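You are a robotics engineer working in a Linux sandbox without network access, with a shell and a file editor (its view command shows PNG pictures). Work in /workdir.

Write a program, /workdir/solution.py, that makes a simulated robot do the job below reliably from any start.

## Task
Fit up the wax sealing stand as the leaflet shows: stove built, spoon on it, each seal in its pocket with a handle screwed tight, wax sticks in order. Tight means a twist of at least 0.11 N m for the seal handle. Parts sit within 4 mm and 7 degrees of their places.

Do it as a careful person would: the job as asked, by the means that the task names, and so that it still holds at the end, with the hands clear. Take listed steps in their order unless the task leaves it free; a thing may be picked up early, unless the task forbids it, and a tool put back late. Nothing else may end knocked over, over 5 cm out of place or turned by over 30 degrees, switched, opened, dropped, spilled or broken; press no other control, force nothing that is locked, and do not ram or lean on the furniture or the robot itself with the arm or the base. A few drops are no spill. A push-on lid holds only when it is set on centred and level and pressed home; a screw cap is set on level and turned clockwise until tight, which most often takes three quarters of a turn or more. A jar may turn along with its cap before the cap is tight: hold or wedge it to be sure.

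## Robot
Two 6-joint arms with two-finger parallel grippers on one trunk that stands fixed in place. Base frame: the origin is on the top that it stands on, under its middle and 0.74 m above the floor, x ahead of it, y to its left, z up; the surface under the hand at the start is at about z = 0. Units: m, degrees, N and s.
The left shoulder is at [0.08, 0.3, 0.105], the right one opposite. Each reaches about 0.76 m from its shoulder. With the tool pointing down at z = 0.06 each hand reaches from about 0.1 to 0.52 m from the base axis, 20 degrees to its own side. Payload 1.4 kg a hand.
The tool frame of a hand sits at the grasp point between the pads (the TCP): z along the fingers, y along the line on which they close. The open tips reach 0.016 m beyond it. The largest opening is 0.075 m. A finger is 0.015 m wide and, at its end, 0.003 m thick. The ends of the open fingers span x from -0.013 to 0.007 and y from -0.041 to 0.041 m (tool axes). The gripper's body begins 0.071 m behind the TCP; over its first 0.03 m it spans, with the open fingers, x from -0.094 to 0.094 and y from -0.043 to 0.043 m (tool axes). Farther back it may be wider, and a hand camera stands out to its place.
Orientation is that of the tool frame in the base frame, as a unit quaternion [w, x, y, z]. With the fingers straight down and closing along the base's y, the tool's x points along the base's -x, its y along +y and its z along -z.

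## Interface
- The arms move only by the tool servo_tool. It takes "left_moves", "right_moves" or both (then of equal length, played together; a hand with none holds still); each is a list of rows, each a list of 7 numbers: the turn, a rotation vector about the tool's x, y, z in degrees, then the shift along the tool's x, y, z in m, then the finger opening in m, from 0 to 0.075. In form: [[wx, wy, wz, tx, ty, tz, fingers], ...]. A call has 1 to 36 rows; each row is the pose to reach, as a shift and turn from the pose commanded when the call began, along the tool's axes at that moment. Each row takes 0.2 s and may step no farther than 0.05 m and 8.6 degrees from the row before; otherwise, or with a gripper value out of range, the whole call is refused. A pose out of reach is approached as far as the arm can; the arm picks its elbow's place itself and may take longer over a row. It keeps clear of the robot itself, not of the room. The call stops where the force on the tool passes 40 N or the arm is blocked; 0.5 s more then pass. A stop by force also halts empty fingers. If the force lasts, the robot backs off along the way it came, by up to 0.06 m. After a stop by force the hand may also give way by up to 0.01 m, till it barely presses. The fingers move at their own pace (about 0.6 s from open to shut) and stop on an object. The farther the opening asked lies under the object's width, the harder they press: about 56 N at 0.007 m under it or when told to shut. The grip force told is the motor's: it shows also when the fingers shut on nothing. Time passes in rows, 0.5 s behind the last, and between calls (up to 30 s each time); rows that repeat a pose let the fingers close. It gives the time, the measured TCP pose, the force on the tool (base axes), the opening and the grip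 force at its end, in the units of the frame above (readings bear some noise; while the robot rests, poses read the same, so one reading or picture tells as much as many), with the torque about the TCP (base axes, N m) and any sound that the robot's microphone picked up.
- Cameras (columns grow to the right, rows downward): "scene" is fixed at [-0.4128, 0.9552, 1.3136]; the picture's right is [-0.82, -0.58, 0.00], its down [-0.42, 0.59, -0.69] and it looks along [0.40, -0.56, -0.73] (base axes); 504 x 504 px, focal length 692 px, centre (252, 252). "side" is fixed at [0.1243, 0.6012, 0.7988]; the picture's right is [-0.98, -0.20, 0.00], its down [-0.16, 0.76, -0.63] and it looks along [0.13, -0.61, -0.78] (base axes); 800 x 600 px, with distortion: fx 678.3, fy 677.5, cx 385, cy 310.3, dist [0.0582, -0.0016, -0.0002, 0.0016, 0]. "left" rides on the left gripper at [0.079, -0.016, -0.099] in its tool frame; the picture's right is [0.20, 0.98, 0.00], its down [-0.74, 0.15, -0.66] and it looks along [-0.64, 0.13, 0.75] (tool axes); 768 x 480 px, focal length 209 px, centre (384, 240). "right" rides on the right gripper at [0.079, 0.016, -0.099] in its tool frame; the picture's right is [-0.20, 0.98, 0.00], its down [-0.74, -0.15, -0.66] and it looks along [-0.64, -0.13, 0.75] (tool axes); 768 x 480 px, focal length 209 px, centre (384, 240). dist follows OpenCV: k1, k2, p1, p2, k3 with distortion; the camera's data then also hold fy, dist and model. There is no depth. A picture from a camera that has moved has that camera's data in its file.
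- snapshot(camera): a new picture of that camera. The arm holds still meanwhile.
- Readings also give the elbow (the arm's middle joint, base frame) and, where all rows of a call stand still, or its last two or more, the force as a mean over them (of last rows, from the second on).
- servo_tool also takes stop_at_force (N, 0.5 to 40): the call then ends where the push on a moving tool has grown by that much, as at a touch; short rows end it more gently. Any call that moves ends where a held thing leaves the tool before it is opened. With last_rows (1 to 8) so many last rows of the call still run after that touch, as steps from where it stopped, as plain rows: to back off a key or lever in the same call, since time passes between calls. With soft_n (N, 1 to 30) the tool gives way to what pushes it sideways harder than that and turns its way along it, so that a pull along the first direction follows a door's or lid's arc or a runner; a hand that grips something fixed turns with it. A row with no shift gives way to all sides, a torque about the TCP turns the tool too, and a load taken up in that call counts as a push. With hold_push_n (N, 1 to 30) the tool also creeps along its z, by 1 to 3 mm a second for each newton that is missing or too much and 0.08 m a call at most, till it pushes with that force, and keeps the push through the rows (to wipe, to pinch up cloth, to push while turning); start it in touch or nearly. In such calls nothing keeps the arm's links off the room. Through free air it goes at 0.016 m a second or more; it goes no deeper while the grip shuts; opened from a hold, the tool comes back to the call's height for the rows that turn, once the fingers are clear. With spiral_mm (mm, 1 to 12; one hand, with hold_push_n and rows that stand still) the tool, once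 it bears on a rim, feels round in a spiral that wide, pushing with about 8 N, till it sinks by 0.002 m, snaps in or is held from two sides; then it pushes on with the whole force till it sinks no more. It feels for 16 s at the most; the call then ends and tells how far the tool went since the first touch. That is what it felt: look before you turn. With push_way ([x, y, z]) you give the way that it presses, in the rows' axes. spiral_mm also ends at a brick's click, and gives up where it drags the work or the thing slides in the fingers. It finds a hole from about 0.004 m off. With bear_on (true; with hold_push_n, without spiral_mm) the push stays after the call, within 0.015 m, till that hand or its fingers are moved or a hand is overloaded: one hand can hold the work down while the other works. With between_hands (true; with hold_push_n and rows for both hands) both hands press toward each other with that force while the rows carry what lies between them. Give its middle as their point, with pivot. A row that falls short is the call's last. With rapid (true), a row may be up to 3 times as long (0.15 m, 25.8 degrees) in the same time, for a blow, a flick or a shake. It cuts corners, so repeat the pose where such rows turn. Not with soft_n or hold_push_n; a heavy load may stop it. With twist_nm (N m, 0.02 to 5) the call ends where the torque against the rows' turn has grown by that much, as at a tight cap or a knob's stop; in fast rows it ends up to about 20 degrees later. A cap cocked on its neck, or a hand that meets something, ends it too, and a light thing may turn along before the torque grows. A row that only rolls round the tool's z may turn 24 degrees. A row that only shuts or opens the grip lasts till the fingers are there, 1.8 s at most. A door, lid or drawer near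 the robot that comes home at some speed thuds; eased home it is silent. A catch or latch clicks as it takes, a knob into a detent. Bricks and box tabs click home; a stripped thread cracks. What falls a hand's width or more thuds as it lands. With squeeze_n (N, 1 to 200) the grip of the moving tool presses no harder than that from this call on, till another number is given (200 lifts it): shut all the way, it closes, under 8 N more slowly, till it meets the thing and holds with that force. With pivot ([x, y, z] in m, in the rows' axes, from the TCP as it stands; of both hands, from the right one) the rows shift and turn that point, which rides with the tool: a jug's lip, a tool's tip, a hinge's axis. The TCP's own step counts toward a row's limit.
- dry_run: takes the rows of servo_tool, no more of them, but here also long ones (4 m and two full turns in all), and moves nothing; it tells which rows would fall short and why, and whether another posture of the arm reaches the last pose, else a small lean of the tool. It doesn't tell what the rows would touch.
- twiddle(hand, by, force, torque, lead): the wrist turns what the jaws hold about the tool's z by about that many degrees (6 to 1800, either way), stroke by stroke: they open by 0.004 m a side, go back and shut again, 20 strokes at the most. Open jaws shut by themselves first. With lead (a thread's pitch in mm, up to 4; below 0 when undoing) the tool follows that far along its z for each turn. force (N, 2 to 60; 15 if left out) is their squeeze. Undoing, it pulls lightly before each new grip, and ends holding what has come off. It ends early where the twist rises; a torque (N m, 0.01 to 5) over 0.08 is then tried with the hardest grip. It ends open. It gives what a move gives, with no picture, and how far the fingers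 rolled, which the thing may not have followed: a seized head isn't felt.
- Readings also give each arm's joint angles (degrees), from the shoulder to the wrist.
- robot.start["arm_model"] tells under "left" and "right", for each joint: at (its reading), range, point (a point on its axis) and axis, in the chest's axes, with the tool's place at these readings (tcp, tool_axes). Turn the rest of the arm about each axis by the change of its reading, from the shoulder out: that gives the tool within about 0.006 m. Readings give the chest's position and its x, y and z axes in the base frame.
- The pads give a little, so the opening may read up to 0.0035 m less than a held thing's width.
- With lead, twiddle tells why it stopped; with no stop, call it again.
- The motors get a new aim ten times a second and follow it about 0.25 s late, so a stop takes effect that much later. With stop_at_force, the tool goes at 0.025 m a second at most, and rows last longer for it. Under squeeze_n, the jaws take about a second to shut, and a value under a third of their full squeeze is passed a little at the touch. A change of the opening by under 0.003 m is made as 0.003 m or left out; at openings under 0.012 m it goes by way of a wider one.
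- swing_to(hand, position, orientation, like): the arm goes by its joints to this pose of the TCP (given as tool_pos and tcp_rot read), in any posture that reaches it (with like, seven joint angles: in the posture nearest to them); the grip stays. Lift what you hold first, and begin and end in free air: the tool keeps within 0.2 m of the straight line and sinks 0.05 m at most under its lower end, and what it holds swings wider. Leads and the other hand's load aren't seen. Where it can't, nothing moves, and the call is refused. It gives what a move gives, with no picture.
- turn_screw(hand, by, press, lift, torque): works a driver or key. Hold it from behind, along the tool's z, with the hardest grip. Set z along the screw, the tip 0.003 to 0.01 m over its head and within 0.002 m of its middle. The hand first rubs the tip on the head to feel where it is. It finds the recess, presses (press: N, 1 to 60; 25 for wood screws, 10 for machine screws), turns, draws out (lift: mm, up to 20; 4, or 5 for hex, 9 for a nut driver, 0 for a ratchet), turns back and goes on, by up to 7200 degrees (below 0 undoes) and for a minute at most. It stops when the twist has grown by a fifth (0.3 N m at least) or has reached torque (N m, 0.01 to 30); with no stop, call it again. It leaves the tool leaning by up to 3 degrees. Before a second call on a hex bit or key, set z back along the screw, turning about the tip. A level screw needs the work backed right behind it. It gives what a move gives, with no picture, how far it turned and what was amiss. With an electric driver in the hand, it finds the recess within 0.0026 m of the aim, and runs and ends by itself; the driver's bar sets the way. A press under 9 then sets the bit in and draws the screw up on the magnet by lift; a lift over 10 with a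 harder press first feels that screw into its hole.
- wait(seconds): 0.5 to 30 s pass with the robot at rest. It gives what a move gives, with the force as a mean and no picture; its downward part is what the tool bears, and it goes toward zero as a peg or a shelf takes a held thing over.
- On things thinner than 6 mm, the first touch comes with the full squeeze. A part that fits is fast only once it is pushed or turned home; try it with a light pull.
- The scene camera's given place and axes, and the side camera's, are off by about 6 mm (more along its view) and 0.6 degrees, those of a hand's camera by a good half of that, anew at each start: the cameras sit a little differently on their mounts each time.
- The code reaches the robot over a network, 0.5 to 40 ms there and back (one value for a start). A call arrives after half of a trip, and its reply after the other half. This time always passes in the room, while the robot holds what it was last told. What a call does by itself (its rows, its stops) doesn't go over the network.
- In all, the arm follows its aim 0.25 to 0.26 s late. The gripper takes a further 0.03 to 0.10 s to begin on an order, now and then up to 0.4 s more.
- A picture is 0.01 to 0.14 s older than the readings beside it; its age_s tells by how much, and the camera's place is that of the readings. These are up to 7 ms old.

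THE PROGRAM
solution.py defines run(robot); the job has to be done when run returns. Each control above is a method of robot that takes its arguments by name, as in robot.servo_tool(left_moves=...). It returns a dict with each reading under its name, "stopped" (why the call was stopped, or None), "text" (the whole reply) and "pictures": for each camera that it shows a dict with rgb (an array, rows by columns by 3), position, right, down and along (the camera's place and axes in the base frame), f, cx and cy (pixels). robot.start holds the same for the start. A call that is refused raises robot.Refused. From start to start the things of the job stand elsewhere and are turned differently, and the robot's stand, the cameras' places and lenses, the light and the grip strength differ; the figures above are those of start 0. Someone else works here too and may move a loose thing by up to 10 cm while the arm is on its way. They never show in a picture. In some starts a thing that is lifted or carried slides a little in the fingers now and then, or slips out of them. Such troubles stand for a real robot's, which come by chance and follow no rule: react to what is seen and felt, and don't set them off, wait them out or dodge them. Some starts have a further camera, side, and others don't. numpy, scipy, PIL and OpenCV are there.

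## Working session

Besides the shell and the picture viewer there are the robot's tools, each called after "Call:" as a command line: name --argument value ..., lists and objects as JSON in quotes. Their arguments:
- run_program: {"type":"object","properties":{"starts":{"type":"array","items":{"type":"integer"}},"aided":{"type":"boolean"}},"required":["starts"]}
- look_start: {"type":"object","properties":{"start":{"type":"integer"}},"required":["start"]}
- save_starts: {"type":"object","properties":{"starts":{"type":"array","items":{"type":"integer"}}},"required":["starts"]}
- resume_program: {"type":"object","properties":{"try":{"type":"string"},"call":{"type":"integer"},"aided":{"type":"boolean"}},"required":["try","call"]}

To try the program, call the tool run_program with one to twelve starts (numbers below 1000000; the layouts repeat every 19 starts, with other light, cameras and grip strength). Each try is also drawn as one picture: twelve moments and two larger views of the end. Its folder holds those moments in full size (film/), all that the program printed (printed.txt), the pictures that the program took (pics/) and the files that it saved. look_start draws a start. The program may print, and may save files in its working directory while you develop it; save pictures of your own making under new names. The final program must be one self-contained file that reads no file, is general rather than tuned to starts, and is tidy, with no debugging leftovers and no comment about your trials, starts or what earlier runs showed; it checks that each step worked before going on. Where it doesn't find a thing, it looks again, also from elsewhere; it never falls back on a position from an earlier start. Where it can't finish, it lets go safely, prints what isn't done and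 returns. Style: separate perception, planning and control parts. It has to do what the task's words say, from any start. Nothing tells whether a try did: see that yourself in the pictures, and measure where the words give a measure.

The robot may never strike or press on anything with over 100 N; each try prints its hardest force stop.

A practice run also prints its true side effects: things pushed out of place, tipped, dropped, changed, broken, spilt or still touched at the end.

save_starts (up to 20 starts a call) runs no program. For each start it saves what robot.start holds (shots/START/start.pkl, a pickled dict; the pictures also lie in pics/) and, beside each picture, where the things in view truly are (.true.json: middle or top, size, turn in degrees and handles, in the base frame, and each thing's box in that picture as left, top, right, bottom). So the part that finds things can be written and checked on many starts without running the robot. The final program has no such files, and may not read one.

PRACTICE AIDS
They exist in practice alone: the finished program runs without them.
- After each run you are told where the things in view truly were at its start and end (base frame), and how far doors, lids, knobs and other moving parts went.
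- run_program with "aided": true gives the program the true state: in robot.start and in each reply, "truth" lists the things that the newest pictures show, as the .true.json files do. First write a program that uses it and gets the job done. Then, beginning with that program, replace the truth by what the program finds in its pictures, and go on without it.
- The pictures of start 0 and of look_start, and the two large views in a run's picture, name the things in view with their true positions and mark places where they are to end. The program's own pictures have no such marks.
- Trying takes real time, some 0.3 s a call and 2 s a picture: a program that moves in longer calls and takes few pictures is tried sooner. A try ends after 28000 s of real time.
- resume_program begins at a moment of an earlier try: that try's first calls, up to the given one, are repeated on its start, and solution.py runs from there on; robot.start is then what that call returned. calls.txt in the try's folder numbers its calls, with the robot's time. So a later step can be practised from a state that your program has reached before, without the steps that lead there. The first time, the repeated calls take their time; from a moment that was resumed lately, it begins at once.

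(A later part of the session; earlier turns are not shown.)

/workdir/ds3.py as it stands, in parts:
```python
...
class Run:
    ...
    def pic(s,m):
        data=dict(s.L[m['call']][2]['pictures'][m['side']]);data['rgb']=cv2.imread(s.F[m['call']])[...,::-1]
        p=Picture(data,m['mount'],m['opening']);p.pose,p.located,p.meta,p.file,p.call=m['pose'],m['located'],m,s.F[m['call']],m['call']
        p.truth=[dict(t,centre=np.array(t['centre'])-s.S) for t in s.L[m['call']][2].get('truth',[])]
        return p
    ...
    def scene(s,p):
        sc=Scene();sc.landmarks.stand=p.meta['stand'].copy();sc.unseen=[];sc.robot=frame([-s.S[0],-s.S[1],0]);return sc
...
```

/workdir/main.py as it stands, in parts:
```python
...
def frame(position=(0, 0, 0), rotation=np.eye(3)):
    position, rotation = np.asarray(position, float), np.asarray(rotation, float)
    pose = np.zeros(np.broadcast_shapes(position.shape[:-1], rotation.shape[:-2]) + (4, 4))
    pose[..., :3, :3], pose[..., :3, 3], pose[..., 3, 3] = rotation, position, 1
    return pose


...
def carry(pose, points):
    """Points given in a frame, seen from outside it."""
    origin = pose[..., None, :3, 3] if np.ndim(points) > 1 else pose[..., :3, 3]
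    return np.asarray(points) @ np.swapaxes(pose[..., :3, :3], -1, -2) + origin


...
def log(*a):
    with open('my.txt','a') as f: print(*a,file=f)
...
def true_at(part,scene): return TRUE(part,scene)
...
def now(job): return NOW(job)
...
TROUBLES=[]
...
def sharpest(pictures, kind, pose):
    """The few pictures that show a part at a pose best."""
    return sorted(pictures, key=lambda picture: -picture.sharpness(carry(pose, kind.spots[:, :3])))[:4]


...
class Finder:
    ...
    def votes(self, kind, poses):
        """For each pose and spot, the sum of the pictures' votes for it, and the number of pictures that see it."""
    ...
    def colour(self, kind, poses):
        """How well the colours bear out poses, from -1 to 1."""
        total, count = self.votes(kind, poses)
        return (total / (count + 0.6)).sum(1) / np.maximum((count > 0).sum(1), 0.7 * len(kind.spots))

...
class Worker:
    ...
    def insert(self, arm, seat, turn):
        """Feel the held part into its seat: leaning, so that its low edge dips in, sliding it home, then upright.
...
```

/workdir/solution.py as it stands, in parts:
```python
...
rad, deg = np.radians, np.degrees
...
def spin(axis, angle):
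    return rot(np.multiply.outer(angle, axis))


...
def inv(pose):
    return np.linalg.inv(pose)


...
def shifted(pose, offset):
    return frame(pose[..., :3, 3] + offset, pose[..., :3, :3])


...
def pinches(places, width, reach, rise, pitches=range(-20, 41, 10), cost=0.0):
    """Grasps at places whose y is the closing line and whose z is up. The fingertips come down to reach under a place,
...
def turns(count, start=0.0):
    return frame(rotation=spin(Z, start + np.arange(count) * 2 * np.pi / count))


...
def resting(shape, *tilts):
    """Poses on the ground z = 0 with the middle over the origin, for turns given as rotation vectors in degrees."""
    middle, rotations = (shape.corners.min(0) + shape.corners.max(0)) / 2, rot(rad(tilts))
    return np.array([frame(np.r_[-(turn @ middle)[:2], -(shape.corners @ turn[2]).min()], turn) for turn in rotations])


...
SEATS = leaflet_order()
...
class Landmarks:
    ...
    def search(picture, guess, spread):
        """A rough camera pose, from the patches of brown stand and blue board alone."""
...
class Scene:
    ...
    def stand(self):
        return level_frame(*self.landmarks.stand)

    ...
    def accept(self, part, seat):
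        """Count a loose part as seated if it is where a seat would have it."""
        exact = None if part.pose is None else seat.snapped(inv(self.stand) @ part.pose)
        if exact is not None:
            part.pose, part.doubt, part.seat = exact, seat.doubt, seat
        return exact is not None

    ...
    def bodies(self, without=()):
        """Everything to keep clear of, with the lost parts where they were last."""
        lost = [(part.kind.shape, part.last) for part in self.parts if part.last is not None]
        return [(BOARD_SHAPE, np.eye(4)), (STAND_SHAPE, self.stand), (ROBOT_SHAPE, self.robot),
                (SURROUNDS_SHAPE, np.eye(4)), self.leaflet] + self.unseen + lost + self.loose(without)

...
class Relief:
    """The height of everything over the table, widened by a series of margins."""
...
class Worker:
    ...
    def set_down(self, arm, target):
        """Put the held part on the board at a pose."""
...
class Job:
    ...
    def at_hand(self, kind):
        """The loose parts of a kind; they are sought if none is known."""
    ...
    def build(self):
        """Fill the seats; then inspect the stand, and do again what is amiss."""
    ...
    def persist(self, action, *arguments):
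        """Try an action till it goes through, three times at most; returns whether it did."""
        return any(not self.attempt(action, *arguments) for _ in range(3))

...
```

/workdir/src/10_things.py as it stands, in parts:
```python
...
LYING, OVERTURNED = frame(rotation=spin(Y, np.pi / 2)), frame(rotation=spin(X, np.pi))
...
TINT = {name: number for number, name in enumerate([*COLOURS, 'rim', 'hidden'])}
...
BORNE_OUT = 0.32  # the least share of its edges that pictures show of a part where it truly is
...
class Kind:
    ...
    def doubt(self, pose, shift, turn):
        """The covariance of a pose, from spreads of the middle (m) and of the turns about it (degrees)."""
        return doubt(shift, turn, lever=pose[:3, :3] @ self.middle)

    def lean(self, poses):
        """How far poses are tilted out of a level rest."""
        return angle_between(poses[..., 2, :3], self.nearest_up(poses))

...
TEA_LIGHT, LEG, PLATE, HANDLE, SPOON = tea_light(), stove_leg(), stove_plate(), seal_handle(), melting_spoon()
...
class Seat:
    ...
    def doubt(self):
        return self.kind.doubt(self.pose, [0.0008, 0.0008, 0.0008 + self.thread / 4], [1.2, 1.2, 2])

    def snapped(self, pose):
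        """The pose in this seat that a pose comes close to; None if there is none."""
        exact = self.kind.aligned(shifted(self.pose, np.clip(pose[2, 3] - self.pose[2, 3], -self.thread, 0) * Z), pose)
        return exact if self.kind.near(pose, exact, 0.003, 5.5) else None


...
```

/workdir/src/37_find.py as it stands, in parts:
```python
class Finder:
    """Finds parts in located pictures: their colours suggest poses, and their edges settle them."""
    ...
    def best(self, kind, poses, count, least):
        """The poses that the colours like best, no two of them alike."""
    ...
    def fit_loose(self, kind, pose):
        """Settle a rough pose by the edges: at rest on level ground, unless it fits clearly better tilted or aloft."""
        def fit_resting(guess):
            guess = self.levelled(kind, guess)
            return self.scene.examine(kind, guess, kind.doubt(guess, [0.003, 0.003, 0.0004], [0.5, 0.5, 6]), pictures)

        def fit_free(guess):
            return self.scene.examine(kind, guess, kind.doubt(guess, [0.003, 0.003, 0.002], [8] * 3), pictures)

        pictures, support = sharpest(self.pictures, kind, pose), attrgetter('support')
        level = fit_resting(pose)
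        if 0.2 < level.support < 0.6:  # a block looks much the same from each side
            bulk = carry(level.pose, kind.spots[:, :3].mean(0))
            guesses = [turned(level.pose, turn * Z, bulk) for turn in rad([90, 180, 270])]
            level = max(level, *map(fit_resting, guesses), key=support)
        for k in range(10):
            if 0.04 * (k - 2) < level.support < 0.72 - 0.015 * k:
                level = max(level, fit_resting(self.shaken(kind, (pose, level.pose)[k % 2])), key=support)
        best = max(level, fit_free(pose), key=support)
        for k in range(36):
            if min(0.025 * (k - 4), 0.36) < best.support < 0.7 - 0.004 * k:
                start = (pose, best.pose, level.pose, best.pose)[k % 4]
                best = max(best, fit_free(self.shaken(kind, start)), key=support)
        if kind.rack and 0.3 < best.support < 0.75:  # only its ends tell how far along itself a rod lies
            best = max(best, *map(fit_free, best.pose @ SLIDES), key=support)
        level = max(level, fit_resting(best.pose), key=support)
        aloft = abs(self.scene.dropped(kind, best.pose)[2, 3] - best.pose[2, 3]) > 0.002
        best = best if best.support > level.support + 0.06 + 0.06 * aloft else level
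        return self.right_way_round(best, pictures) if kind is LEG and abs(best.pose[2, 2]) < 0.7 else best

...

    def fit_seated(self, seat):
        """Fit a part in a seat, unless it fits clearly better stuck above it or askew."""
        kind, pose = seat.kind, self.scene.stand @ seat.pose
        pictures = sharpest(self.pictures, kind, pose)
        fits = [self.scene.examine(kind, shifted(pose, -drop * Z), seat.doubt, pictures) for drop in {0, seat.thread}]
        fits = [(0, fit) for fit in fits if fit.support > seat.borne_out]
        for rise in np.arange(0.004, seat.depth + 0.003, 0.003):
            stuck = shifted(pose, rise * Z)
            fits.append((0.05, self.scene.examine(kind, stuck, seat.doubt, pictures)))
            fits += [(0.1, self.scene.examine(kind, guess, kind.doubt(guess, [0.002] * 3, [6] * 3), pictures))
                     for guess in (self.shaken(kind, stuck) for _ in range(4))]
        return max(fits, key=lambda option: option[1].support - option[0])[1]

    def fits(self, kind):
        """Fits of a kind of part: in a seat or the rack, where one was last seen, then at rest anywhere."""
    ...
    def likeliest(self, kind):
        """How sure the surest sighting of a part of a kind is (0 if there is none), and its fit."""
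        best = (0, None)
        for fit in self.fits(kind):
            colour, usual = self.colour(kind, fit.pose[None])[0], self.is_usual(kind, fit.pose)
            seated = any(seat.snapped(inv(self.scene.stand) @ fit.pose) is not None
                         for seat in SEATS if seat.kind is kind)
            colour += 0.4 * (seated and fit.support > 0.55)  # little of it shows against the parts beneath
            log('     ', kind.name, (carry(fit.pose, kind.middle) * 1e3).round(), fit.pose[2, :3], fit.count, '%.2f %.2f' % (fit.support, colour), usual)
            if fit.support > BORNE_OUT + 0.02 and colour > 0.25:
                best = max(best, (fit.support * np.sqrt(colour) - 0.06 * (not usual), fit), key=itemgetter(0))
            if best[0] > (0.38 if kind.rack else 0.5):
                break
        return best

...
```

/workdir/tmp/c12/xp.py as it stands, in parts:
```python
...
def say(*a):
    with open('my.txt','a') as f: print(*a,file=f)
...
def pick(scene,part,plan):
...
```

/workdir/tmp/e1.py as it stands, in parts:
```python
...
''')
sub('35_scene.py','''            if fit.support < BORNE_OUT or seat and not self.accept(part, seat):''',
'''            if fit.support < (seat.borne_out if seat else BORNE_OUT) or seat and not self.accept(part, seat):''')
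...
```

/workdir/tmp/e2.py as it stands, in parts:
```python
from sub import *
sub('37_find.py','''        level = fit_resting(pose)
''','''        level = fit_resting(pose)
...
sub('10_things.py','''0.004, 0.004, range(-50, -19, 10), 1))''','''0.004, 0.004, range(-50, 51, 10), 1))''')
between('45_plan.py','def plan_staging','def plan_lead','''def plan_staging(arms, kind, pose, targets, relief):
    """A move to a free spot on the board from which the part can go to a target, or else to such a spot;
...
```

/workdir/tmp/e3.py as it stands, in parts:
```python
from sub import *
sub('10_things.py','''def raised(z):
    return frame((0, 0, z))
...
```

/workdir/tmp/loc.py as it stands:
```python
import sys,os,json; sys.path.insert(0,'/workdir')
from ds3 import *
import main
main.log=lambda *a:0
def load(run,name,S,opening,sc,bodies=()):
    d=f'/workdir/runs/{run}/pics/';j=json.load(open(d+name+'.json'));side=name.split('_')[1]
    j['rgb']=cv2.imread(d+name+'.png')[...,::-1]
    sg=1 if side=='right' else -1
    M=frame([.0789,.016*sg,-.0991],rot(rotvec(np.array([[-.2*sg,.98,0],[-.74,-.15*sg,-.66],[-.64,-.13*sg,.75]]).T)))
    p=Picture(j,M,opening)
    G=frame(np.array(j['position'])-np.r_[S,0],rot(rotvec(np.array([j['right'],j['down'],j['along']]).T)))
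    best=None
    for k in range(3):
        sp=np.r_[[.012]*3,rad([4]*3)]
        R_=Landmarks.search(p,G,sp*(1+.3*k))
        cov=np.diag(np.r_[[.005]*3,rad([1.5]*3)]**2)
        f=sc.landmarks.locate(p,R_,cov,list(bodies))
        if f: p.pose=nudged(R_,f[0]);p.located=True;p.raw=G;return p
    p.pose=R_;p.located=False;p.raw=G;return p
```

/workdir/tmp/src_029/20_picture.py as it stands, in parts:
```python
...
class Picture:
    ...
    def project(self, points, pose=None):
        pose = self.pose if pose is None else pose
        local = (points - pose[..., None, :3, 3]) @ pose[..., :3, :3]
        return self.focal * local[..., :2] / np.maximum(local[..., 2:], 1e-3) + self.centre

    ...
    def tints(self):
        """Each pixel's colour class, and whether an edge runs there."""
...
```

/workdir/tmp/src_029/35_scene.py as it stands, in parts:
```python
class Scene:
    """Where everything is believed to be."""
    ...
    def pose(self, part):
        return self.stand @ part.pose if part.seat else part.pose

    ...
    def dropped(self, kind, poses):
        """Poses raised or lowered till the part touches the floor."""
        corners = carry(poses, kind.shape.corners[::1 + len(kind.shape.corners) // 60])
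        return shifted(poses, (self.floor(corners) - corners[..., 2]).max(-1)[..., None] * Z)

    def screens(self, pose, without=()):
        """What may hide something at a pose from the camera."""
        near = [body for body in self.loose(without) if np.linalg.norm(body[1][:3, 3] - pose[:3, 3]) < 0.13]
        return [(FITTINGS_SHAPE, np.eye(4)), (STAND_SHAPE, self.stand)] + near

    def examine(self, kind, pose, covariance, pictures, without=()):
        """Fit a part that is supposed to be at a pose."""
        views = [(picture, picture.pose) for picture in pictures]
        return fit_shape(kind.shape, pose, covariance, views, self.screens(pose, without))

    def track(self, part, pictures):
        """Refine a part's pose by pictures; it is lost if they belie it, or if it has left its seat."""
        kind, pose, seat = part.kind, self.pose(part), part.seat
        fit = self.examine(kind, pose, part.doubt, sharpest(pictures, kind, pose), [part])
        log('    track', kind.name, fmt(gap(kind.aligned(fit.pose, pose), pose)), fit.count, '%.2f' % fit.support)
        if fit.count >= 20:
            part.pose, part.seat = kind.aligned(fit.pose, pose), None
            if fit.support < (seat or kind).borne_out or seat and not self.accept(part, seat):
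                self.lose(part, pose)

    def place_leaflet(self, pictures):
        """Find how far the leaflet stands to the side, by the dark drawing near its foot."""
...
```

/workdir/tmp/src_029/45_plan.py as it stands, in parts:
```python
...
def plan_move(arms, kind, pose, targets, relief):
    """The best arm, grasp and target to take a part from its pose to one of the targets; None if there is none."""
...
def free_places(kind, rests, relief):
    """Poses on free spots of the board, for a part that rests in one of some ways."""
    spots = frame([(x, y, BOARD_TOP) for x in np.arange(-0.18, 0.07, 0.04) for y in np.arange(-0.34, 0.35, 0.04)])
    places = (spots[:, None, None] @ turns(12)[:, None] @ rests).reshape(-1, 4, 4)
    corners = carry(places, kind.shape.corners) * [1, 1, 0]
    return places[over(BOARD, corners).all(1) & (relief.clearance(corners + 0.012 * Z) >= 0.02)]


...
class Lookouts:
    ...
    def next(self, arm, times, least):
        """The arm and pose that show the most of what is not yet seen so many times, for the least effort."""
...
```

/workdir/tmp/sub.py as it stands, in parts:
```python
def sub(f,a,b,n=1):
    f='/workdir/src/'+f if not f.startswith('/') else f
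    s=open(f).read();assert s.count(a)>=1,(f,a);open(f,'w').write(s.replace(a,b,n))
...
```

```bash
cd /workdir && cat > tmp/e.py <<'EOF'
from sub import *
sub('10_things.py','''    def lean(self, poses):''','''    def rolled_over(self, pose):
        return pose @ frame(self.roller) @ OVERTURNED @ frame(-self.roller)

    def lean(self, poses):''',1)
sub('35_scene.py','''    def screens(self, pose, without=()):''','''    def aloft(self, kind, pose):
        """How far a part at a pose is from touching the floor, above or below it."""
        return abs(self.dropped(kind, pose)[2, 3] - pose[2, 3])

    def screens(self, pose, without=()):''',1)
sub('35_scene.py','''        fit = self.examine(kind, pose, part.doubt, sharpest(pictures, kind, pose), [part])
''','''        pictures, least = sharpest(pictures, kind, pose), (seat or kind).borne_out
        fit = self.examine(kind, pose, part.doubt, pictures, [part])
        if seat and kind.tips is not None:
            overturned = kind.rolled_over(fit.pose)
            overturned = self.examine(kind, overturned, kind.doubt(overturned, [0.002] * 3, [3] * 3), pictures, [part])
            least = max(least, overturned.support - 0.05)
            log('    overturned %.2f' % overturned.support)
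''',1)
sub('35_scene.py','if fit.support < (seat or kind).borne_out or seat','if fit.support < least or seat',1)
sub('37_find.py','''        aloft = abs(self.scene.dropped(kind, best.pose)[2, 3] - best.pose[2, 3]) > 0.002
''','''        aloft = self.scene.aloft(kind, best.pose) > 0.002
''',1)
sub('37_find.py','''    def fit_seated(self, seat):''','''    def right_side_up(self, kind, fit):
        """The fit of a part that looks much the same overturned: the edges and the touch with the floor decide."""
        def merit(option):
            return option.support + 0.015 * option.pose[2, 2] - 20 * min(self.scene.aloft(kind, option.pose), 0.006)

        other = self.fit_loose(kind, kind.rolled_over(fit.pose))
        log('      sides', ['%.2f %.2f %.1f %.2f' % (f.pose[2, 2], f.support, self.scene.aloft(kind, f.pose) * 1e3, merit(f)) for f in (fit, other)])
        return max(fit, other, key=merit)

    def fit_seated(self, seat):''',1)
sub('37_find.py','''        for fit in self.fits(kind):
''','''        for fit in self.fits(kind):
            if kind.tips is not None and fit.support > BORNE_OUT:
                fit = self.right_side_up(kind, fit)
''',1)
sub('45_plan.py','''    None if there is none."""
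    for rest in kind.rests:
        spots = free_places(kind, rest, relief)''','''    None if there is none. An overturned part is stood on its edge, to fall into its usual rest."""
    if kind.tips is not None and pose[2, 2] < 0:
        spots = np.random.default_rng(0).permutation(free_places(kind, kind.rests[0], relief))
        targets = (spots[:150, None] @ kind.tips).reshape(-1, 4, 4)
        if plan := plan_move(arms, kind, pose, targets, relief):
            return plan
    for rest in kind.rests:
        spots = free_places(kind, rest, relief)''',1)
EOF
cd tmp && ../py e.py; cd .. && ./build.sh && cat > tmp/s9.py <<'EOF'
import sys,time; sys.path.insert(0,'/workdir/tmp')
from loc import *
main.log=lambda *a: print(*a) if 'sides' in a[0] else 0
P,st=pickle.load(open('/workdir/tmp/a2022.pkl','rb'));sc=Scene();sc.landmarks.stand=st;sc.robot=frame([-.407,-.04,0])
for g in [(617,620,622,625),(617,620),(622,625),(650,653,656,658,660),(656,658),(658,660),(664,667,670)]:
    s,f=Finder(sc,[P[n] for n in g]).likeliest(SPOON);print(g,'%.2f'%s,f and ((carry(f.pose,SPOON.middle)*1e3).round(),f.pose[2,:3]*100,f.support))
del P
for run in sorted(os.path.basename(os.path.dirname(f)) for f in glob.glob('/workdir/runs/02[2-6]*/pics.pkl')):
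    try: R=Run(run)
    except Exception: continue
    M=R.M;i=next((i for i,m in enumerate(M) if m['load']),None)
    if i is None: continue
    pics=[R.pic(m) for m in M[:i-3] if m['located']][:22];sc=Scene();sc.landmarks.stand=pics[-1].meta['stand'].copy()
    sc.robot=frame([-.38,0,0]);sc.place_leaflet(pics);t=time.time()
    s,f=Finder(sc,pics).likeliest(SPOON);print(run,'%.2f'%s,f and ((carry(f.pose,SPOON.middle)*1e3).round(),f.pose[2,:3]*100,'%.2f'%f.support),'%.0fs'%(time.time()-t),flush=True)
EOF
./py tmp/s9.py
```

```text
      sides ['0.91 0.52 5.6 0.43', '-0.94 0.61 0.7 0.58']
      sides ['-0.95 0.60 1.5 0.56', '0.94 0.55 5.9 0.44']
(617, 620, 622, 625) 0.00 None
      sides ['1.00 0.47 0.0 0.49', '-0.95 0.63 0.2 0.61']
      sides ['0.92 0.61 5.0 0.52', '-0.93 0.63 0.2 0.61']
      sides ['-0.96 0.63 0.6 0.60', '0.96 0.62 5.2 0.53']
      sides ['-0.93 0.62 0.1 0.60', '0.93 0.61 5.6 0.52']
(617, 620) 0.00 None
      sides ['0.70 0.54 2.3 0.51', '-0.70 0.54 2.1 0.49']
      sides ['1.00 0.36 0.0 0.37', '-1.00 0.37 0.0 0.36']
      sides ['0.14 0.38 5.2 0.28', '0.12 0.40 4.8 0.30']
      sides ['-0.71 0.41 0.2 0.40', '0.15 0.44 4.3 0.35']
      sides ['-0.81 0.51 2.7 0.44', '0.86 0.52 0.9 0.52']
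(622, 625) 0.28 (array([-237.,  -22.,   27.]), array([-44.7,  24.6,  86. ]), np.float64(0.5249671447329831))
      sides ['0.95 0.64 5.7 0.54', '-0.94 0.70 0.5 0.67']
(650, 653, 656, 658, 660) 0.55 (array([-142.,  184.,   18.]), array([ -2.7, -34.7, -93.8]), np.float64(0.698966027543401))
      sides ['0.91 0.69 5.9 0.58', '-0.93 0.70 0.6 0.67']
(656, 658) 0.53 (array([-142.,  183.,   18.]), array([ -2.9, -36. , -93.2]), np.float64(0.6998970537906897))
      sides ['0.95 0.61 6.1 0.50', '-0.93 0.64 1.0 0.60']
      sides ['1.00 0.89 0.0 0.91', '-1.00 0.91 0.0 0.90']
(658, 660) 0.61 (array([-194.,  152.,   15.]), array([-4.7, -0. , 99.9]), np.float64(0.8926091016786354))
      sides ['1.00 0.61 0.0 0.62', '-0.95 0.74 0.9 0.71']
      sides ['1.00 0.60 0.0 0.62', '-0.95 0.74 0.9 0.71']
      sides ['-0.95 0.74 0.6 0.71', '1.00 0.61 0.0 0.62']
      sides ['-0.94 0.41 5.2 0.30', '1.00 0.60 0.0 0.62']
      sides ['-0.86 0.38 1.1 0.34', '0.87 0.32 0.1 0.33']
(664, 667, 670) 0.43 (array([-142.,  184.,   19.]), array([ -2.8, -29.7, -95.5]), np.float64(0.7447282213452667))
      sides ['1.00 0.81 0.2 0.82', '-1.00 0.66 0.3 0.64']
022_start32 0.73 (array([-148.,   32.,   16.]), array([-4.2, -0. , 99.9]), '0.81') 4s
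      sides ['1.00 0.71 0.2 0.72', '-1.00 0.61 0.6 0.59']
022_start35 0.66 (array([-144.,   38.,   16.]), array([-4. , -0.1, 99.9]), '0.71') 5s
      sides ['1.00 0.75 0.2 0.76', '-1.00 0.66 0.5 0.63']
022_start36 0.63 (array([-124.,  158.,   16.]), array([-4.3, -0.1, 99.9]), '0.75') 4s
      sides ['1.00 0.63 0.7 0.63', '-1.00 0.51 1.4 0.47']
      sides ['1.00 0.36 0.3 0.37', '-1.00 0.27 1.2 0.23']
      sides ['1.00 0.39 0.4 0.40', '-1.00 0.30 0.8 0.27']
      sides ['-1.00 0.45 0.6 0.43', '1.00 0.64 0.9 0.63']
022_start38 0.42 (array([-231., -106.,   11.]), array([ 6.8, -0.3, 99.8]), '0.63') 19s
      sides ['1.00 0.80 0.0 0.81', '-1.00 0.64 0.3 0.62']
022_start39 0.74 (array([-121.,  140.,   16.]), array([-4.6,  0. , 99.9]), '0.80') 4s
      sides ['1.00 0.80 0.1 0.81', '-1.00 0.66 0.2 0.64']
022_start41 0.74 (array([-146.,  -58.,   16.]), array([-4.6,  0.1, 99.9]), '0.80') 3s
      sides ['1.00 0.68 0.2 0.69', '-1.00 0.59 2.6 0.53']
022_start43 0.61 (array([-181.,  176.,   15.]), array([-4.4,  0.1, 99.9]), '0.68') 4s
      sides ['0.99 0.67 0.5 0.68', '-0.99 0.59 0.4 0.57']
022_start46 0.54 (array([-226., -112.,   12.]), array([-14.1,  -1.2,  99. ]), '0.67') 5s
      sides ['1.00 0.68 0.1 0.69', '-1.00 0.61 0.3 0.59']
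023_start1011 0.60 (array([-146.,  140.,   16.]), array([-4.5, -0. , 99.9]), '0.68') 4s
      sides ['1.00 0.66 0.2 0.67', '-1.00 0.58 3.0 0.50']
023_start1012 0.52 (array([-181.,  176.,   15.]), array([-4.5, -0. , 99.9]), '0.66') 5s
      sides ['1.00 0.76 0.2 0.77', '-1.00 0.61 0.7 0.58']
023_start1013 0.67 (array([-166.,  130.,   15.]), array([-4.4, -0. , 99.9]), '0.76') 4s
      sides ['1.00 0.65 0.7 0.65', '-1.00 0.45 0.6 0.43']
      sides ['1.00 0.41 0.3 0.42', '-1.00 0.29 1.2 0.25']
      sides ['1.00 0.43 0.3 0.44', '-1.00 0.29 1.8 0.24']
      sides ['1.00 0.41 0.2 0.42', '-1.00 0.28 0.1 0.26']
      sides ['-1.00 0.45 0.6 0.43', '1.00 0.66 0.6 0.66']
023_start38 0.47 (array([-231., -106.,   11.]), array([ 6.5,  0.2, 99.8]), '0.66') 18s
      sides ['1.00 0.81 0.1 0.82', '-1.00 0.63 0.1 0.61']
023_start39 0.75 (array([-121.,  140.,   16.]), array([-4.6,  0. , 99.9]), '0.81') 3s
      sides ['1.00 0.67 0.1 0.68', '-1.00 0.59 2.9 0.52']
023_start40 0.53 (array([-208.,  193.,   15.]), array([-4.7,  0.1, 99.9]), '0.67') 4s
      sides ['1.00 0.74 0.2 0.75', '-1.00 0.60 2.9 0.53']
023_start43 0.67 (array([-181.,  176.,   16.]), array([-4.4,  0. , 99.9]), '0.74') 4s
      sides ['1.00 0.61 0.2 0.62', '-1.00 0.55 2.8 0.48']
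      sides ['-1.00 0.55 2.8 0.48', '1.00 0.61 0.2 0.62']
024_start2000 0.49 (array([-181.,  176.,   15.]), array([-4.4,  0. , 99.9]), '0.61') 11s
      sides ['1.00 0.70 0.1 0.72', '-1.00 0.61 0.8 0.58']
024_start2001 0.61 (array([-166.,  130.,   16.]), array([-4.3, -0. , 99.9]), '0.70') 4s
      sides ['1.00 0.81 0.3 0.81', '-1.00 0.66 0.2 0.64']
024_start2002 0.71 (array([-215.,   20.,   15.]), array([-4.5, -0. , 99.9]), '0.81') 3s
      sides ['0.99 0.69 0.2 0.70', '-0.99 0.61 0.1 0.60']
      sides ['-0.99 0.61 0.0 0.60', '0.99 0.70 0.3 0.70']
024_start2003 0.51 (array([-226., -112.,   12.]), array([-14.3,   0.5,  99. ]), '0.70') 7s
      sides ['1.00 0.68 0.3 0.69', '-1.00 0.63 3.2 0.55']
024_start2004 0.59 (array([-172.,  -52.,   15.]), array([-4.2, -0.1, 99.9]), '0.68') 4s
      sides ['0.76 0.66 0.3 0.67', '-0.76 0.59 1.1 0.56']
      sides ['-0.75 0.59 1.1 0.56', '0.76 0.66 0.3 0.67']
024_start2005 0.50 (array([-220.,  174.,   13.]), array([-15.7,  63. ,  76.1]), '0.66') 9s
      sides ['1.00 0.76 0.5 0.76', '-1.00 0.68 1.4 0.64']
024_start2006 0.57 (array([-236.,  101.,   11.]), array([ 6.3,  5. , 99.7]), '0.76') 3s
      sides ['1.00 0.80 0.1 0.81', '-1.00 0.65 0.0 0.64']
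024_start2007 0.68 (array([-187.,  280.,   16.]), array([-4.5,  0. , 99.9]), '0.80') 3s
      sides ['1.00 0.77 0.2 0.78', '-1.00 0.63 0.1 0.61']
024_start2008 0.58 (array([-148.,   32.,   15.]), array([-4.5, -0. , 99.9]), '0.77') 4s
      sides ['0.94 0.68 0.1 0.69', '-0.93 0.55 0.3 0.53']
024_start2009 0.53 (array([-234.,  -63.,    7.]), array([ -6. , -33.3,  94.1]), '0.68') 5s
      sides ['1.00 0.71 0.3 0.72', '-1.00 0.57 0.2 0.55']
024_start2010 0.64 (array([-167.,   62.,   15.]), array([-4.2, -0. , 99.9]), '0.71') 4s
      sides ['1.00 0.78 0.3 0.79', '-1.00 0.63 0.3 0.61']
024_start2011 0.68 (array([-144.,   38.,   16.]), array([-3.9,  0. , 99.9]), '0.78') 3s
      sides ['1.00 0.70 0.2 0.71', '-1.00 0.60 0.2 0.58']
026_start3000 0.51 (array([-124.,  158.,   15.]), array([-4.5, -0. , 99.9]), '0.70') 4s
      sides ['0.92 0.69 0.4 0.70', '-0.91 0.62 0.3 0.60']
      sides ['0.92 0.69 0.0 0.70', '-0.86 0.62 0.7 0.59']
      sides ['0.93 0.43 3.3 0.38', '-1.00 0.22 0.0 0.20']
      sides ['-0.92 0.62 0.2 0.60', '0.93 0.69 0.5 0.70']
      sides ['-1.00 0.35 0.0 0.34', '0.93 0.68 0.0 0.69']
026_start3001 0.48 (array([-216.,  203.,   12.]), array([  1.9, -37.8,  92.6]), '0.69') 11s
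      sides ['1.00 0.68 0.6 0.69', '-1.00 0.58 1.6 0.53']
      sides ['1.00 0.45 0.3 0.46', '-1.00 0.33 0.2 0.31']
      sides ['1.00 0.47 0.4 0.48', '-1.00 0.35 1.1 0.31']
      sides ['-1.00 0.58 1.5 0.53', '1.00 0.68 0.6 0.68']
      sides ['-1.00 0.34 1.1 0.30', '1.00 0.47 0.3 0.48']
026_start3002 0.46 (array([-231., -106.,   11.]), array([ 6.6, -0.3, 99.8]), '0.68') 17s
      sides ['1.00 0.74 0.2 0.75', '-1.00 0.62 0.1 0.61']
026_start3003 0.69 (array([-121.,  140.,   15.]), array([-4.5, -0.1, 99.9]), '0.74') 4s
      sides ['1.00 0.69 0.3 0.70', '-1.00 0.57 2.8 0.50']
026_start3004 0.59 (array([-208.,  193.,   15.]), array([-4.6,  0.1, 99.9]), '0.69') 4s
      sides ['1.00 0.78 0.1 0.79', '-1.00 0.66 0.2 0.64']
026_start3005 0.72 (array([-146.,  -58.,   15.]), array([-4.6,  0.1, 99.9]), '0.78') 3s
      sides ['1.00 0.78 0.2 0.79', '-1.00 0.65 0.5 0.62']
026_start3006 0.71 (array([-146.,  140.,   16.]), array([-4.2, -0. , 99.9]), '0.78') 3s
      sides ['1.00 0.75 0.0 0.76', '-1.00 0.60 3.5 0.52']
026_start3007 0.63 (array([-181.,  176.,   16.]), array([-4.6, -0.1, 99.9]), '0.75') 4s
```

```bash
cd /workdir && cat > tmp/s10.py <<'EOF'
import sys,time; sys.path.insert(0,'/workdir/tmp')
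from loc import *
P,st=pickle.load(open('/workdir/tmp/a2022.pkl','rb'));sc=Scene();sc.landmarks.stand=st;sc.robot=frame([-.407,-.04,0])
pics=[P[n] for n in (617,620,622,625)];F=Finder(sc,pics)
f=F.right_side_up(SPOON,next(F.fits(SPOON)));print(f.support,F.colour(SPOON,f.pose[None]))
t,c=F.votes(SPOON,f.pose[None]);print(t,c)
names=list(TINT)
for p,g in zip(pics,F.grounds):
    px=np.clip(p.project(carry(f.pose,SPOON.spots[:,:3])).round(),0,p.size-1).astype(int)
    print([names[k][:3] for k in p.tints[0][px[:,1],px[:,0]]],[names[k][:3] for k in g[px[:,1],px[:,0]]][::5])
EOF
./py tmp/s10.py; grep -n "def tints" -A28 src/20_picture.py
```

```text
0.6075175337790772 [0.2]
[[-0.5  2.8  0.4 -3.  -2.3 -1.2 -4.  -0.5 -0.5 -1.2 -1.2 -1.2 -1.2 -1.   3.   3.   1.   3.   1.   3.   1.   3.   3.   2.   2.   2.   2. ]] [[4. 4. 3. 3. 3. 4. 4. 4. 4. 4. 4. 4. 4. 3. 3. 3. 3. 3. 3. 3. 3. 3. 3. 2. 2. 2. 2.]]
['whi', 'bee', 'whi', 'whi', 'rim', 'whi', 'whi', 'bee', 'rim', 'whi', 'whi', 'whi', 'whi', 'bee', 'bee', 'bee', 'bee', 'bee', 'bee', 'bee', 'bee', 'bee', 'bee', 'bee', 'bee', 'bee', 'bee'] ['whi', 'whi', 'whi', 'whi', 'whi', 'whi']
['rim', 'cop', 'wal', 'bla', 'wal', 'rim', 'whi', 'rim', 'whi', 'whi', 'whi', 'whi', 'whi', 'whi', 'bee', 'bee', 'whi', 'bee', 'whi', 'bee', 'whi', 'bee', 'bee', 'bee', 'bee', 'bee', 'bee'] ['whi', 'whi', 'whi', 'whi', 'whi', 'whi']
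['bee', 'cop', 'cop', 'whi', 'whi', 'bee', 'whi', 'bee', 'bee', 'bee', 'bee', 'bee', 'bee', 'whi', 'bee', 'bee', 'bee', 'bee', 'bee', 'bee', 'bee', 'bee', 'bee', 'whi', 'bee', 'whi', 'whi'] ['whi', 'whi', 'whi', 'whi', 'whi', 'hid']
['bee', 'bee', 'bee', 'whi', 'whi', 'rim', 'whi', 'whi', 'bee', 'bee', 'bee', 'bee', 'bee', 'whi', 'whi', 'whi', 'whi', 'whi', 'whi', 'whi', 'whi', 'whi', 'whi', 'whi', 'whi', 'whi', 'whi'] ['whi', 'whi', 'whi', 'hid', 'hid', 'hid']
58:    def tints(self):
59-        """Each pixel's colour class, and whether an edge runs there."""
60-        logs = np.log(self.rgb + 6)
61-        features = logs - logs[..., 1:2] * np.float32([1, 0, 1])
62-        board = self.patch(at_height(BOARD, BOARD_TOP)) & self.blue & (self.free > 0)
63-        features -= np.median(features[board] if board.any() else features[self.free > 0], 0)
64-        costs = [np.square((features - np.float32(mean)) / np.float32(spread)).sum(2)
65-                 + np.float32(2 * np.log(spread).sum()) for mean, spread in COLOURS.values()]
66-        tints = np.argmin(costs, 0)
67-        edges = cv2.morphologyEx(self.brightness, cv2.MORPH_GRADIENT, np.ones((3, 3))) > 0.12
68-        return np.where(edges & (tints == TINT['white']), TINT['rim'], tints).astype(np.uint8), edges
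69-
70-    def sharpness(self, points):
71-        """How well the picture shows some points: most of them, near, and from above."""
72-        rays = points - self.pose[:3, 3]
73-        shown = self.within(self.free, self.project(points)) & ~STAND_SHAPE.solids[0].crosses(points, self.pose[:3, 3])
74-        steepness = np.sqrt(np.clip(-unit(rays)[:, 2], 0, 1)).mean()
75-        return shown.mean() ** 2 * steepness / np.linalg.norm(rays, axis=1).mean()
76-
77-    def rays(self, pixels):
78-        return np.c_[(pixels - self.centre) / self.focal, np.ones(len(pixels))]
79-
80-    def on_level(self, pixels, z):
81-        """Where the rays through pixels meet a level plane."""
82-        rays = self.rays(pixels) @ self.pose[:3, :3].T
83-        return self.pose[:3, 3] + rays * (z - self.pose[2, 3]) / np.minimum(rays[:, 2:], -1e-3)
84-
85-    def within(self, mask, pixels):
86-        index = pixels.round().astype(int)
```

```bash
cd /workdir && cat > tmp/e.py <<'EOF'
from sub import *
sub('37_find.py','''            if fit.support > BORNE_OUT + 0.02 and colour > 0.25:''','''            if fit.support > BORNE_OUT + 0.02 and colour > (0.15 if fit.support > 0.55 else 0.25):  # metal may glare''',1)
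EOF
cd tmp && ../py e.py; cd .. && ./build.sh && cat > tmp/stress3.py <<'EOF'
import sys,os,re,copy; sys.path.insert(0,'/workdir')
from xp import *
m=re.search(r'start(\d+)',os.getcwd());N=int(m[1]) if m else 0
rng=np.random.default_rng(N)
FOOL=N%4==3
SEAT=[s for s in SEATS if s.kind is SPOON][0]
main.SEATS[:]=SEATS[:5]+[SEAT]
def overturn(job):
    part=job.at_hand(SPOON)[0];w=job.worker
    K=copy.copy(SPOON);K.grasps=pinches(frame((.09,0,.0117))@frame(rotation=spin(X,rad(np.arange(-40,41,10))))[:,None]@turns(2),.012,.004,.002,range(-40,41,10))
    tips=resting(SPOON.shape,(0,-98,0),(0,-108,0));tips[:,:2,3]=[.0425,0]
    for k in range(3):
        rl=Relief(job.scene.bodies([part]))
        spots=rng.permutation(free_places(SPOON,SPOON.rests[0],rl))@inv(SPOON.rests[0])
        for n in (6,30,150):
            plan=plan_move(w.arms,K,part.pose,(spots[:n,None]@frame((-.085,0,0))@frame((.085,0,0))@tips).reshape(-1,4,4),rl)
            if plan: break
        ok=bool(plan)
        if not ok: plan=plan_move(w.arms,SPOON,part.pose,spots[:40]@SPOON.rests[0],rl)
        say('INJECT',ok,plan.cost);w.pick(part,plan);w.set_down(plan.arm,plan.target)
        say('INJECTED',part.pose is not None and part.pose[2,:3]*100,true_at(part,job.scene))
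        if ok: return part
def cap(job):
    TROUBLES.append(1)
    if float(main.now(job).split('/')[0])>1100: raise RuntimeError('dev cap')
main.dev_cap=cap
@wrapped
def run(robot):
    job=Job(robot);job.persist(job.take_stock);job.persist(job.worker.seek,job.scene.parts);job.scene.unseen=[]
    if FOOL:
        for s in SEATS[:5]: job.persist(job.fill,s)
        job.persist(overturn,job);part=job.at_hand(SPOON)[0]
        if part.pose[2,2]<0:
            rl=Relief(job.scene.bodies([part]));T=shifted(SPOON.rolled_over(job.scene.stand@SEAT.pose),.004*Z)
            plan=plan_move(job.worker.arms,SPOON,part.pose,T[None],rl)
            if not plan:
                plan=plan_move(job.worker.arms,SPOON,part.pose,free_places(SPOON,turns(1)[0]@SPOON.rests[1],rl)[3::12],rl)
            job.worker.pick(part,plan);a=plan.arm;job.worker.seek=lambda *a:0
            rv=job.worker.review;job.worker.review=lambda *a:[]
            job.worker.set_down(a,plan.target);del job.worker.seek,job.worker.review
            part.pose,part.last=job.scene.stand@SEAT.pose,None;job.scene.accept(part,SEAT);say('FOOLED',true_at(part,job.scene))
        job.build()
    else:
        for k in range(3):
            job.persist(overturn,job)
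            say('RIGHTING',main.now(job));t=time.time();ok=job.persist(job.plan,SEAT);part=job.at_hand(SPOON)[0]
            say('RIGHTED',ok,main.now(job),'%.0fs'%(time.time()-t),part.pose[2,:3]*100,true_at(part,job.scene))
    job.persist(job.worker.withdraw)
EOF
cp tmp/stress3.py solution.py
```

```text
(no output)
```

Call:
run_program --starts '[3028,3029,3030,3031]' --aided true

```text
start 3028: the program ran to its end; ended at 404 s after 213 calls; force stops 0; side effects: none; picture: runs/030_start3028/film.png
truly, at the start (base frame, m): tea light middle [0.224, 0.243, 0.016], turned 91.0 degrees; stove leg middle [0.377, 0.24, 0.044], turned -90.0 degrees; stove leg middle [0.422, 0.24, 0.044], turned -90.0 degrees; stove leg middle [0.467, 0.24, 0.044], turned -90.0 degrees; stove plate middle [0.205, -0.102, 0.013], turned -29.0 degrees; melting spoon middle [0.192, 0.06, 0.016], turned -95.0 degrees; square seal middle [0.502, -0.119, 0.023], turned 173.0 degrees; hexagon seal middle [0.449, -0.135, 0.023], turned -54.0 degrees; oval seal middle [0.299, -0.124, 0.023], turned 8.0 degrees; sealing wax stick middle [0.422, 0.305, 0.054], turned -90.0 degrees; sealing wax stick middle [0.467, 0.305, 0.054], turned -90.0 degrees; sealing wax stick middle [0.377, 0.305, 0.054], turned -90.0 degrees; seal handle middle [0.317, -0.276, 0.021], turned -166.0 degrees; seal handle middle [0.399, -0.319, 0.021], turned 145.0 degrees; seal handle middle [0.447, -0.253, 0.021], turned -48.0 degrees; sealing stand middle [0.407, 0.04, 0.051], turned -90.0 degrees
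truly, at the end (base frame, m): tea light middle [0.224, 0.243, 0.016], turned 91.0 degrees; stove leg middle [0.377, 0.24, 0.044], turned -90.0 degrees; stove leg middle [0.422, 0.24, 0.044], turned -90.0 degrees; stove leg middle [0.467, 0.24, 0.044], turned -90.0 degrees; stove plate middle [0.205, -0.102, 0.013], turned -29.0 degrees; melting spoon middle [0.277, 0.31, 0.016], turned -48.0 degrees; square seal middle [0.502, -0.119, 0.023], turned 173.0 degrees; hexagon seal middle [0.449, -0.135, 0.023], turned -54.0 degrees; oval seal middle [0.299, -0.124, 0.023], turned 8.0 degrees; sealing wax stick middle [0.422, 0.305, 0.054], turned -90.0 degrees; sealing wax stick middle [0.467, 0.305, 0.054], turned -90.0 degrees; sealing wax stick middle [0.377, 0.305, 0.054], turned -90.0 degrees; seal handle middle [0.316, -0.272, 0.02], turned 119.0 degrees; seal handle middle [0.401, -0.315, 0.02], turned 70.0 degrees; seal handle middle [0.451, -0.251, 0.02], turned 26.0 degrees; blue work board middle [0.347, 0.04, 0.013], turned -90.0 degrees

start 3029: the program ran to its end; ended at 409 s after 229 calls; force stops 0; side effects: none; picture: runs/030_start3029/film.png
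truly, at the start (base frame, m): tea light middle [0.217, 0.158, 0.016], turned 147.0 degrees; stove leg middle [0.377, 0.24, 0.044], turned -90.0 degrees; stove leg middle [0.422, 0.24, 0.044], turned -90.0 degrees; stove leg middle [0.467, 0.24, 0.044], turned -90.0 degrees; stove plate middle [0.199, 0.059, 0.013], turned -166.0 degrees; melting spoon middle [0.181, -0.072, 0.012], turned -72.0 degrees; square seal middle [0.318, -0.175, 0.023], turned -141.0 degrees; hexagon seal middle [0.294, -0.09, 0.023], turned 122.0 degrees; oval seal middle [0.487, -0.151, 0.023], turned -149.0 degrees; sealing wax stick middle [0.422, 0.305, 0.054], turned -90.0 degrees; sealing wax stick middle [0.467, 0.305, 0.054], turned -90.0 degrees; sealing wax stick middle [0.377, 0.305, 0.054], turned -90.0 degrees; seal handle middle [0.49, -0.293, 0.02], turned -8.0 degrees; seal handle middle [0.335, -0.223, 0.021], turned 27.0 degrees; seal handle middle [0.424, -0.186, 0.021], turned 9.0 degrees; sealing stand middle [0.407, 0.04, 0.051], turned -90.0 degrees
truly, at the end (base frame, m): tea light middle [0.218, 0.157, 0.016], turned 147.0 degrees; stove leg middle [0.377, 0.24, 0.044], turned -90.0 degrees; stove leg middle [0.422, 0.24, 0.044], turned -90.0 degrees; stove leg middle [0.467, 0.24, 0.044], turned -90.0 degrees; stove plate middle [0.199, 0.059, 0.013], turned -166.0 degrees; melting spoon middle [0.344, 0.365, 0.016], turned 16.0 degrees; square seal middle [0.318, -0.175, 0.023], turned -141.0 degrees; hexagon seal middle [0.294, -0.09, 0.023], turned 122.0 degrees; oval seal middle [0.487, -0.151, 0.023], turned -149.0 degrees; sealing wax stick middle [0.422, 0.305, 0.054], turned -90.0 degrees; sealing wax stick middle [0.467, 0.305, 0.054], turned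 -90.0 degrees; sealing wax stick middle [0.378, 0.306, 0.054], turned -90.0 degrees; seal handle middle [0.489, -0.297, 0.02], turned -78.0 degrees; seal handle middle [0.336, -0.224, 0.02], turned -34.0 degrees; seal handle middle [0.424, -0.182, 0.02], turned 84.0 degrees; blue work board middle [0.347, 0.04, 0.013], turned -90.0 degrees

start 3030: the program ran to its end; ended at 557 s after 334 calls; force stops 0; side effects: none; picture: runs/030_start3030/film.png
truly, at the start (base frame, m): tea light middle [0.147, 0.243, 0.016], turned -114.0 degrees; stove leg middle [0.327, 0.19, 0.044], turned -90.0 degrees; stove leg middle [0.372, 0.19, 0.044], turned -90.0 degrees; stove leg middle [0.417, 0.19, 0.044], turned -90.0 degrees; stove plate middle [0.118, 0.109, 0.009], turned -122.0 degrees; melting spoon middle [0.185, -0.062, 0.016], turned -2.0 degrees; square seal middle [0.378, -0.191, 0.023], turned -91.0 degrees; hexagon seal middle [0.441, -0.221, 0.023], turned 80.0 degrees; oval seal middle [0.275, -0.216, 0.023], turned 56.0 degrees; sealing wax stick middle [0.372, 0.255, 0.054], turned -90.0 degrees; sealing wax stick middle [0.417, 0.255, 0.054], turned -90.0 degrees; sealing wax stick middle [0.327, 0.255, 0.054], turned -90.0 degrees; seal handle middle [0.322, -0.247, 0.02], turned -82.0 degrees; seal handle middle [0.341, -0.328, 0.02], turned -29.0 degrees; seal handle middle [0.41, -0.317, 0.02], turned -55.0 degrees; sealing stand middle [0.357, -0.01, 0.051], turned -90.0 degrees
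truly, at the end (base frame, m): tea light middle [0.147, 0.243, 0.016], turned -114.0 degrees; stove leg middle [0.327, 0.19, 0.044], turned -90.0 degrees; stove leg middle [0.372, 0.19, 0.044], turned -90.0 degrees; stove leg middle [0.417, 0.19, 0.044], turned -90.0 degrees; stove plate middle [0.118, 0.109, 0.009], turned -122.0 degrees; melting spoon middle [0.239, 0.215, 0.016], turned -70.0 degrees; square seal middle [0.378, -0.191, 0.023], turned -91.0 degrees; hexagon seal middle [0.441, -0.221, 0.023], turned 80.0 degrees; oval seal middle [0.237, -0.17, 0.023], turned 54.0 degrees; sealing wax stick middle [0.372, 0.255, 0.054], turned -90.0 degrees; sealing wax stick middle [0.417, 0.255, 0.054], turned -90.0 degrees; sealing wax stick middle [0.327, 0.255, 0.054], turned -90.0 degrees; seal handle middle [0.322, -0.247, 0.02], turned -82.0 degrees; seal handle middle [0.341, -0.328, 0.02], turned -29.0 degrees; seal handle middle [0.41, -0.317, 0.02], turned -55.0 degrees; sealing stand middle [0.357, -0.01, 0.051], turned -90.0 degrees
Trouble: the robot would be in its own way.
Trouble: the robot would be in its own way.
Trouble: the robot would be in its own way.
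Trouble: there is no place to put the melting spoon down.
Trouble: there is no place to put the melting spoon down.

start 3031: the program ran to its end; ended at 447 s after 266 calls; force stops 0; side effects: none; picture: runs/030_start3031/film.png
truly, at the start (base frame, m): tea light middle [0.3, 0.31, 0.016], turned 28.0 degrees; stove leg middle [0.377, 0.19, 0.044], turned -90.0 degrees; stove leg middle [0.422, 0.19, 0.044], turned -90.0 degrees; stove leg middle [0.467, 0.19, 0.044], turned -90.0 degrees; stove plate middle [0.169, -0.06, 0.01], turned 143.0 degrees; melting spoon middle [0.186, 0.163, 0.013], turned 42.0 degrees; square seal middle [0.325, -0.227, 0.023], turned -40.0 degrees; hexagon seal middle [0.463, -0.18, 0.023], turned -165.0 degrees; oval seal middle [0.303, -0.151, 0.023], turned 73.0 degrees; sealing wax stick middle [0.418, 0.255, 0.054], turned -90.0 degrees; sealing wax stick middle [0.467, 0.255, 0.054], turned -90.0 degrees; sealing wax stick middle [0.377, 0.255, 0.054], turned -90.0 degrees; seal handle middle [0.354, -0.336, 0.02], turned -57.0 degrees; seal handle middle [0.461, -0.31, 0.02], turned 28.0 degrees; seal handle middle [0.515, -0.334, 0.018], turned -40.0 degrees; sealing stand middle [0.407, -0.01, 0.051], turned -90.0 degrees
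truly, at the end (base frame, m): tea light middle [0.431, 0.031, 0.04], turned -19.0 degrees; stove leg middle [0.455, 0.044, 0.054], turned -91.0 degrees; stove leg middle [0.431, 0.004, 0.054], turned -119.0 degrees; stove leg middle [0.409, 0.043, 0.054], turned -122.0 degrees; stove plate middle [0.437, 0.034, 0.085], turned 30.0 degrees; melting spoon middle [0.433, 0.074, 0.093], turned -90.0 degrees; square seal middle [0.325, -0.227, 0.023], turned -40.0 degrees; hexagon seal middle [0.463, -0.18, 0.023], turned -165.0 degrees; oval seal middle [0.303, -0.151, 0.023], turned 73.0 degrees; sealing wax stick middle [0.418, 0.255, 0.054], turned -90.0 degrees; sealing wax stick middle [0.467, 0.255, 0.054], turned -90.0 degrees; sealing wax stick middle [0.377, 0.255, 0.054], turned -90.0 degrees; seal handle middle [0.354, -0.335, 0.02], turned -57.0 degrees; seal handle middle [0.462, -0.31, 0.02], turned 25.0 degrees; seal handle middle [0.516, -0.334, 0.017], turned -42.0 degrees; sealing stand middle [0.407, -0.01, 0.051], turned -90.0 degrees
```

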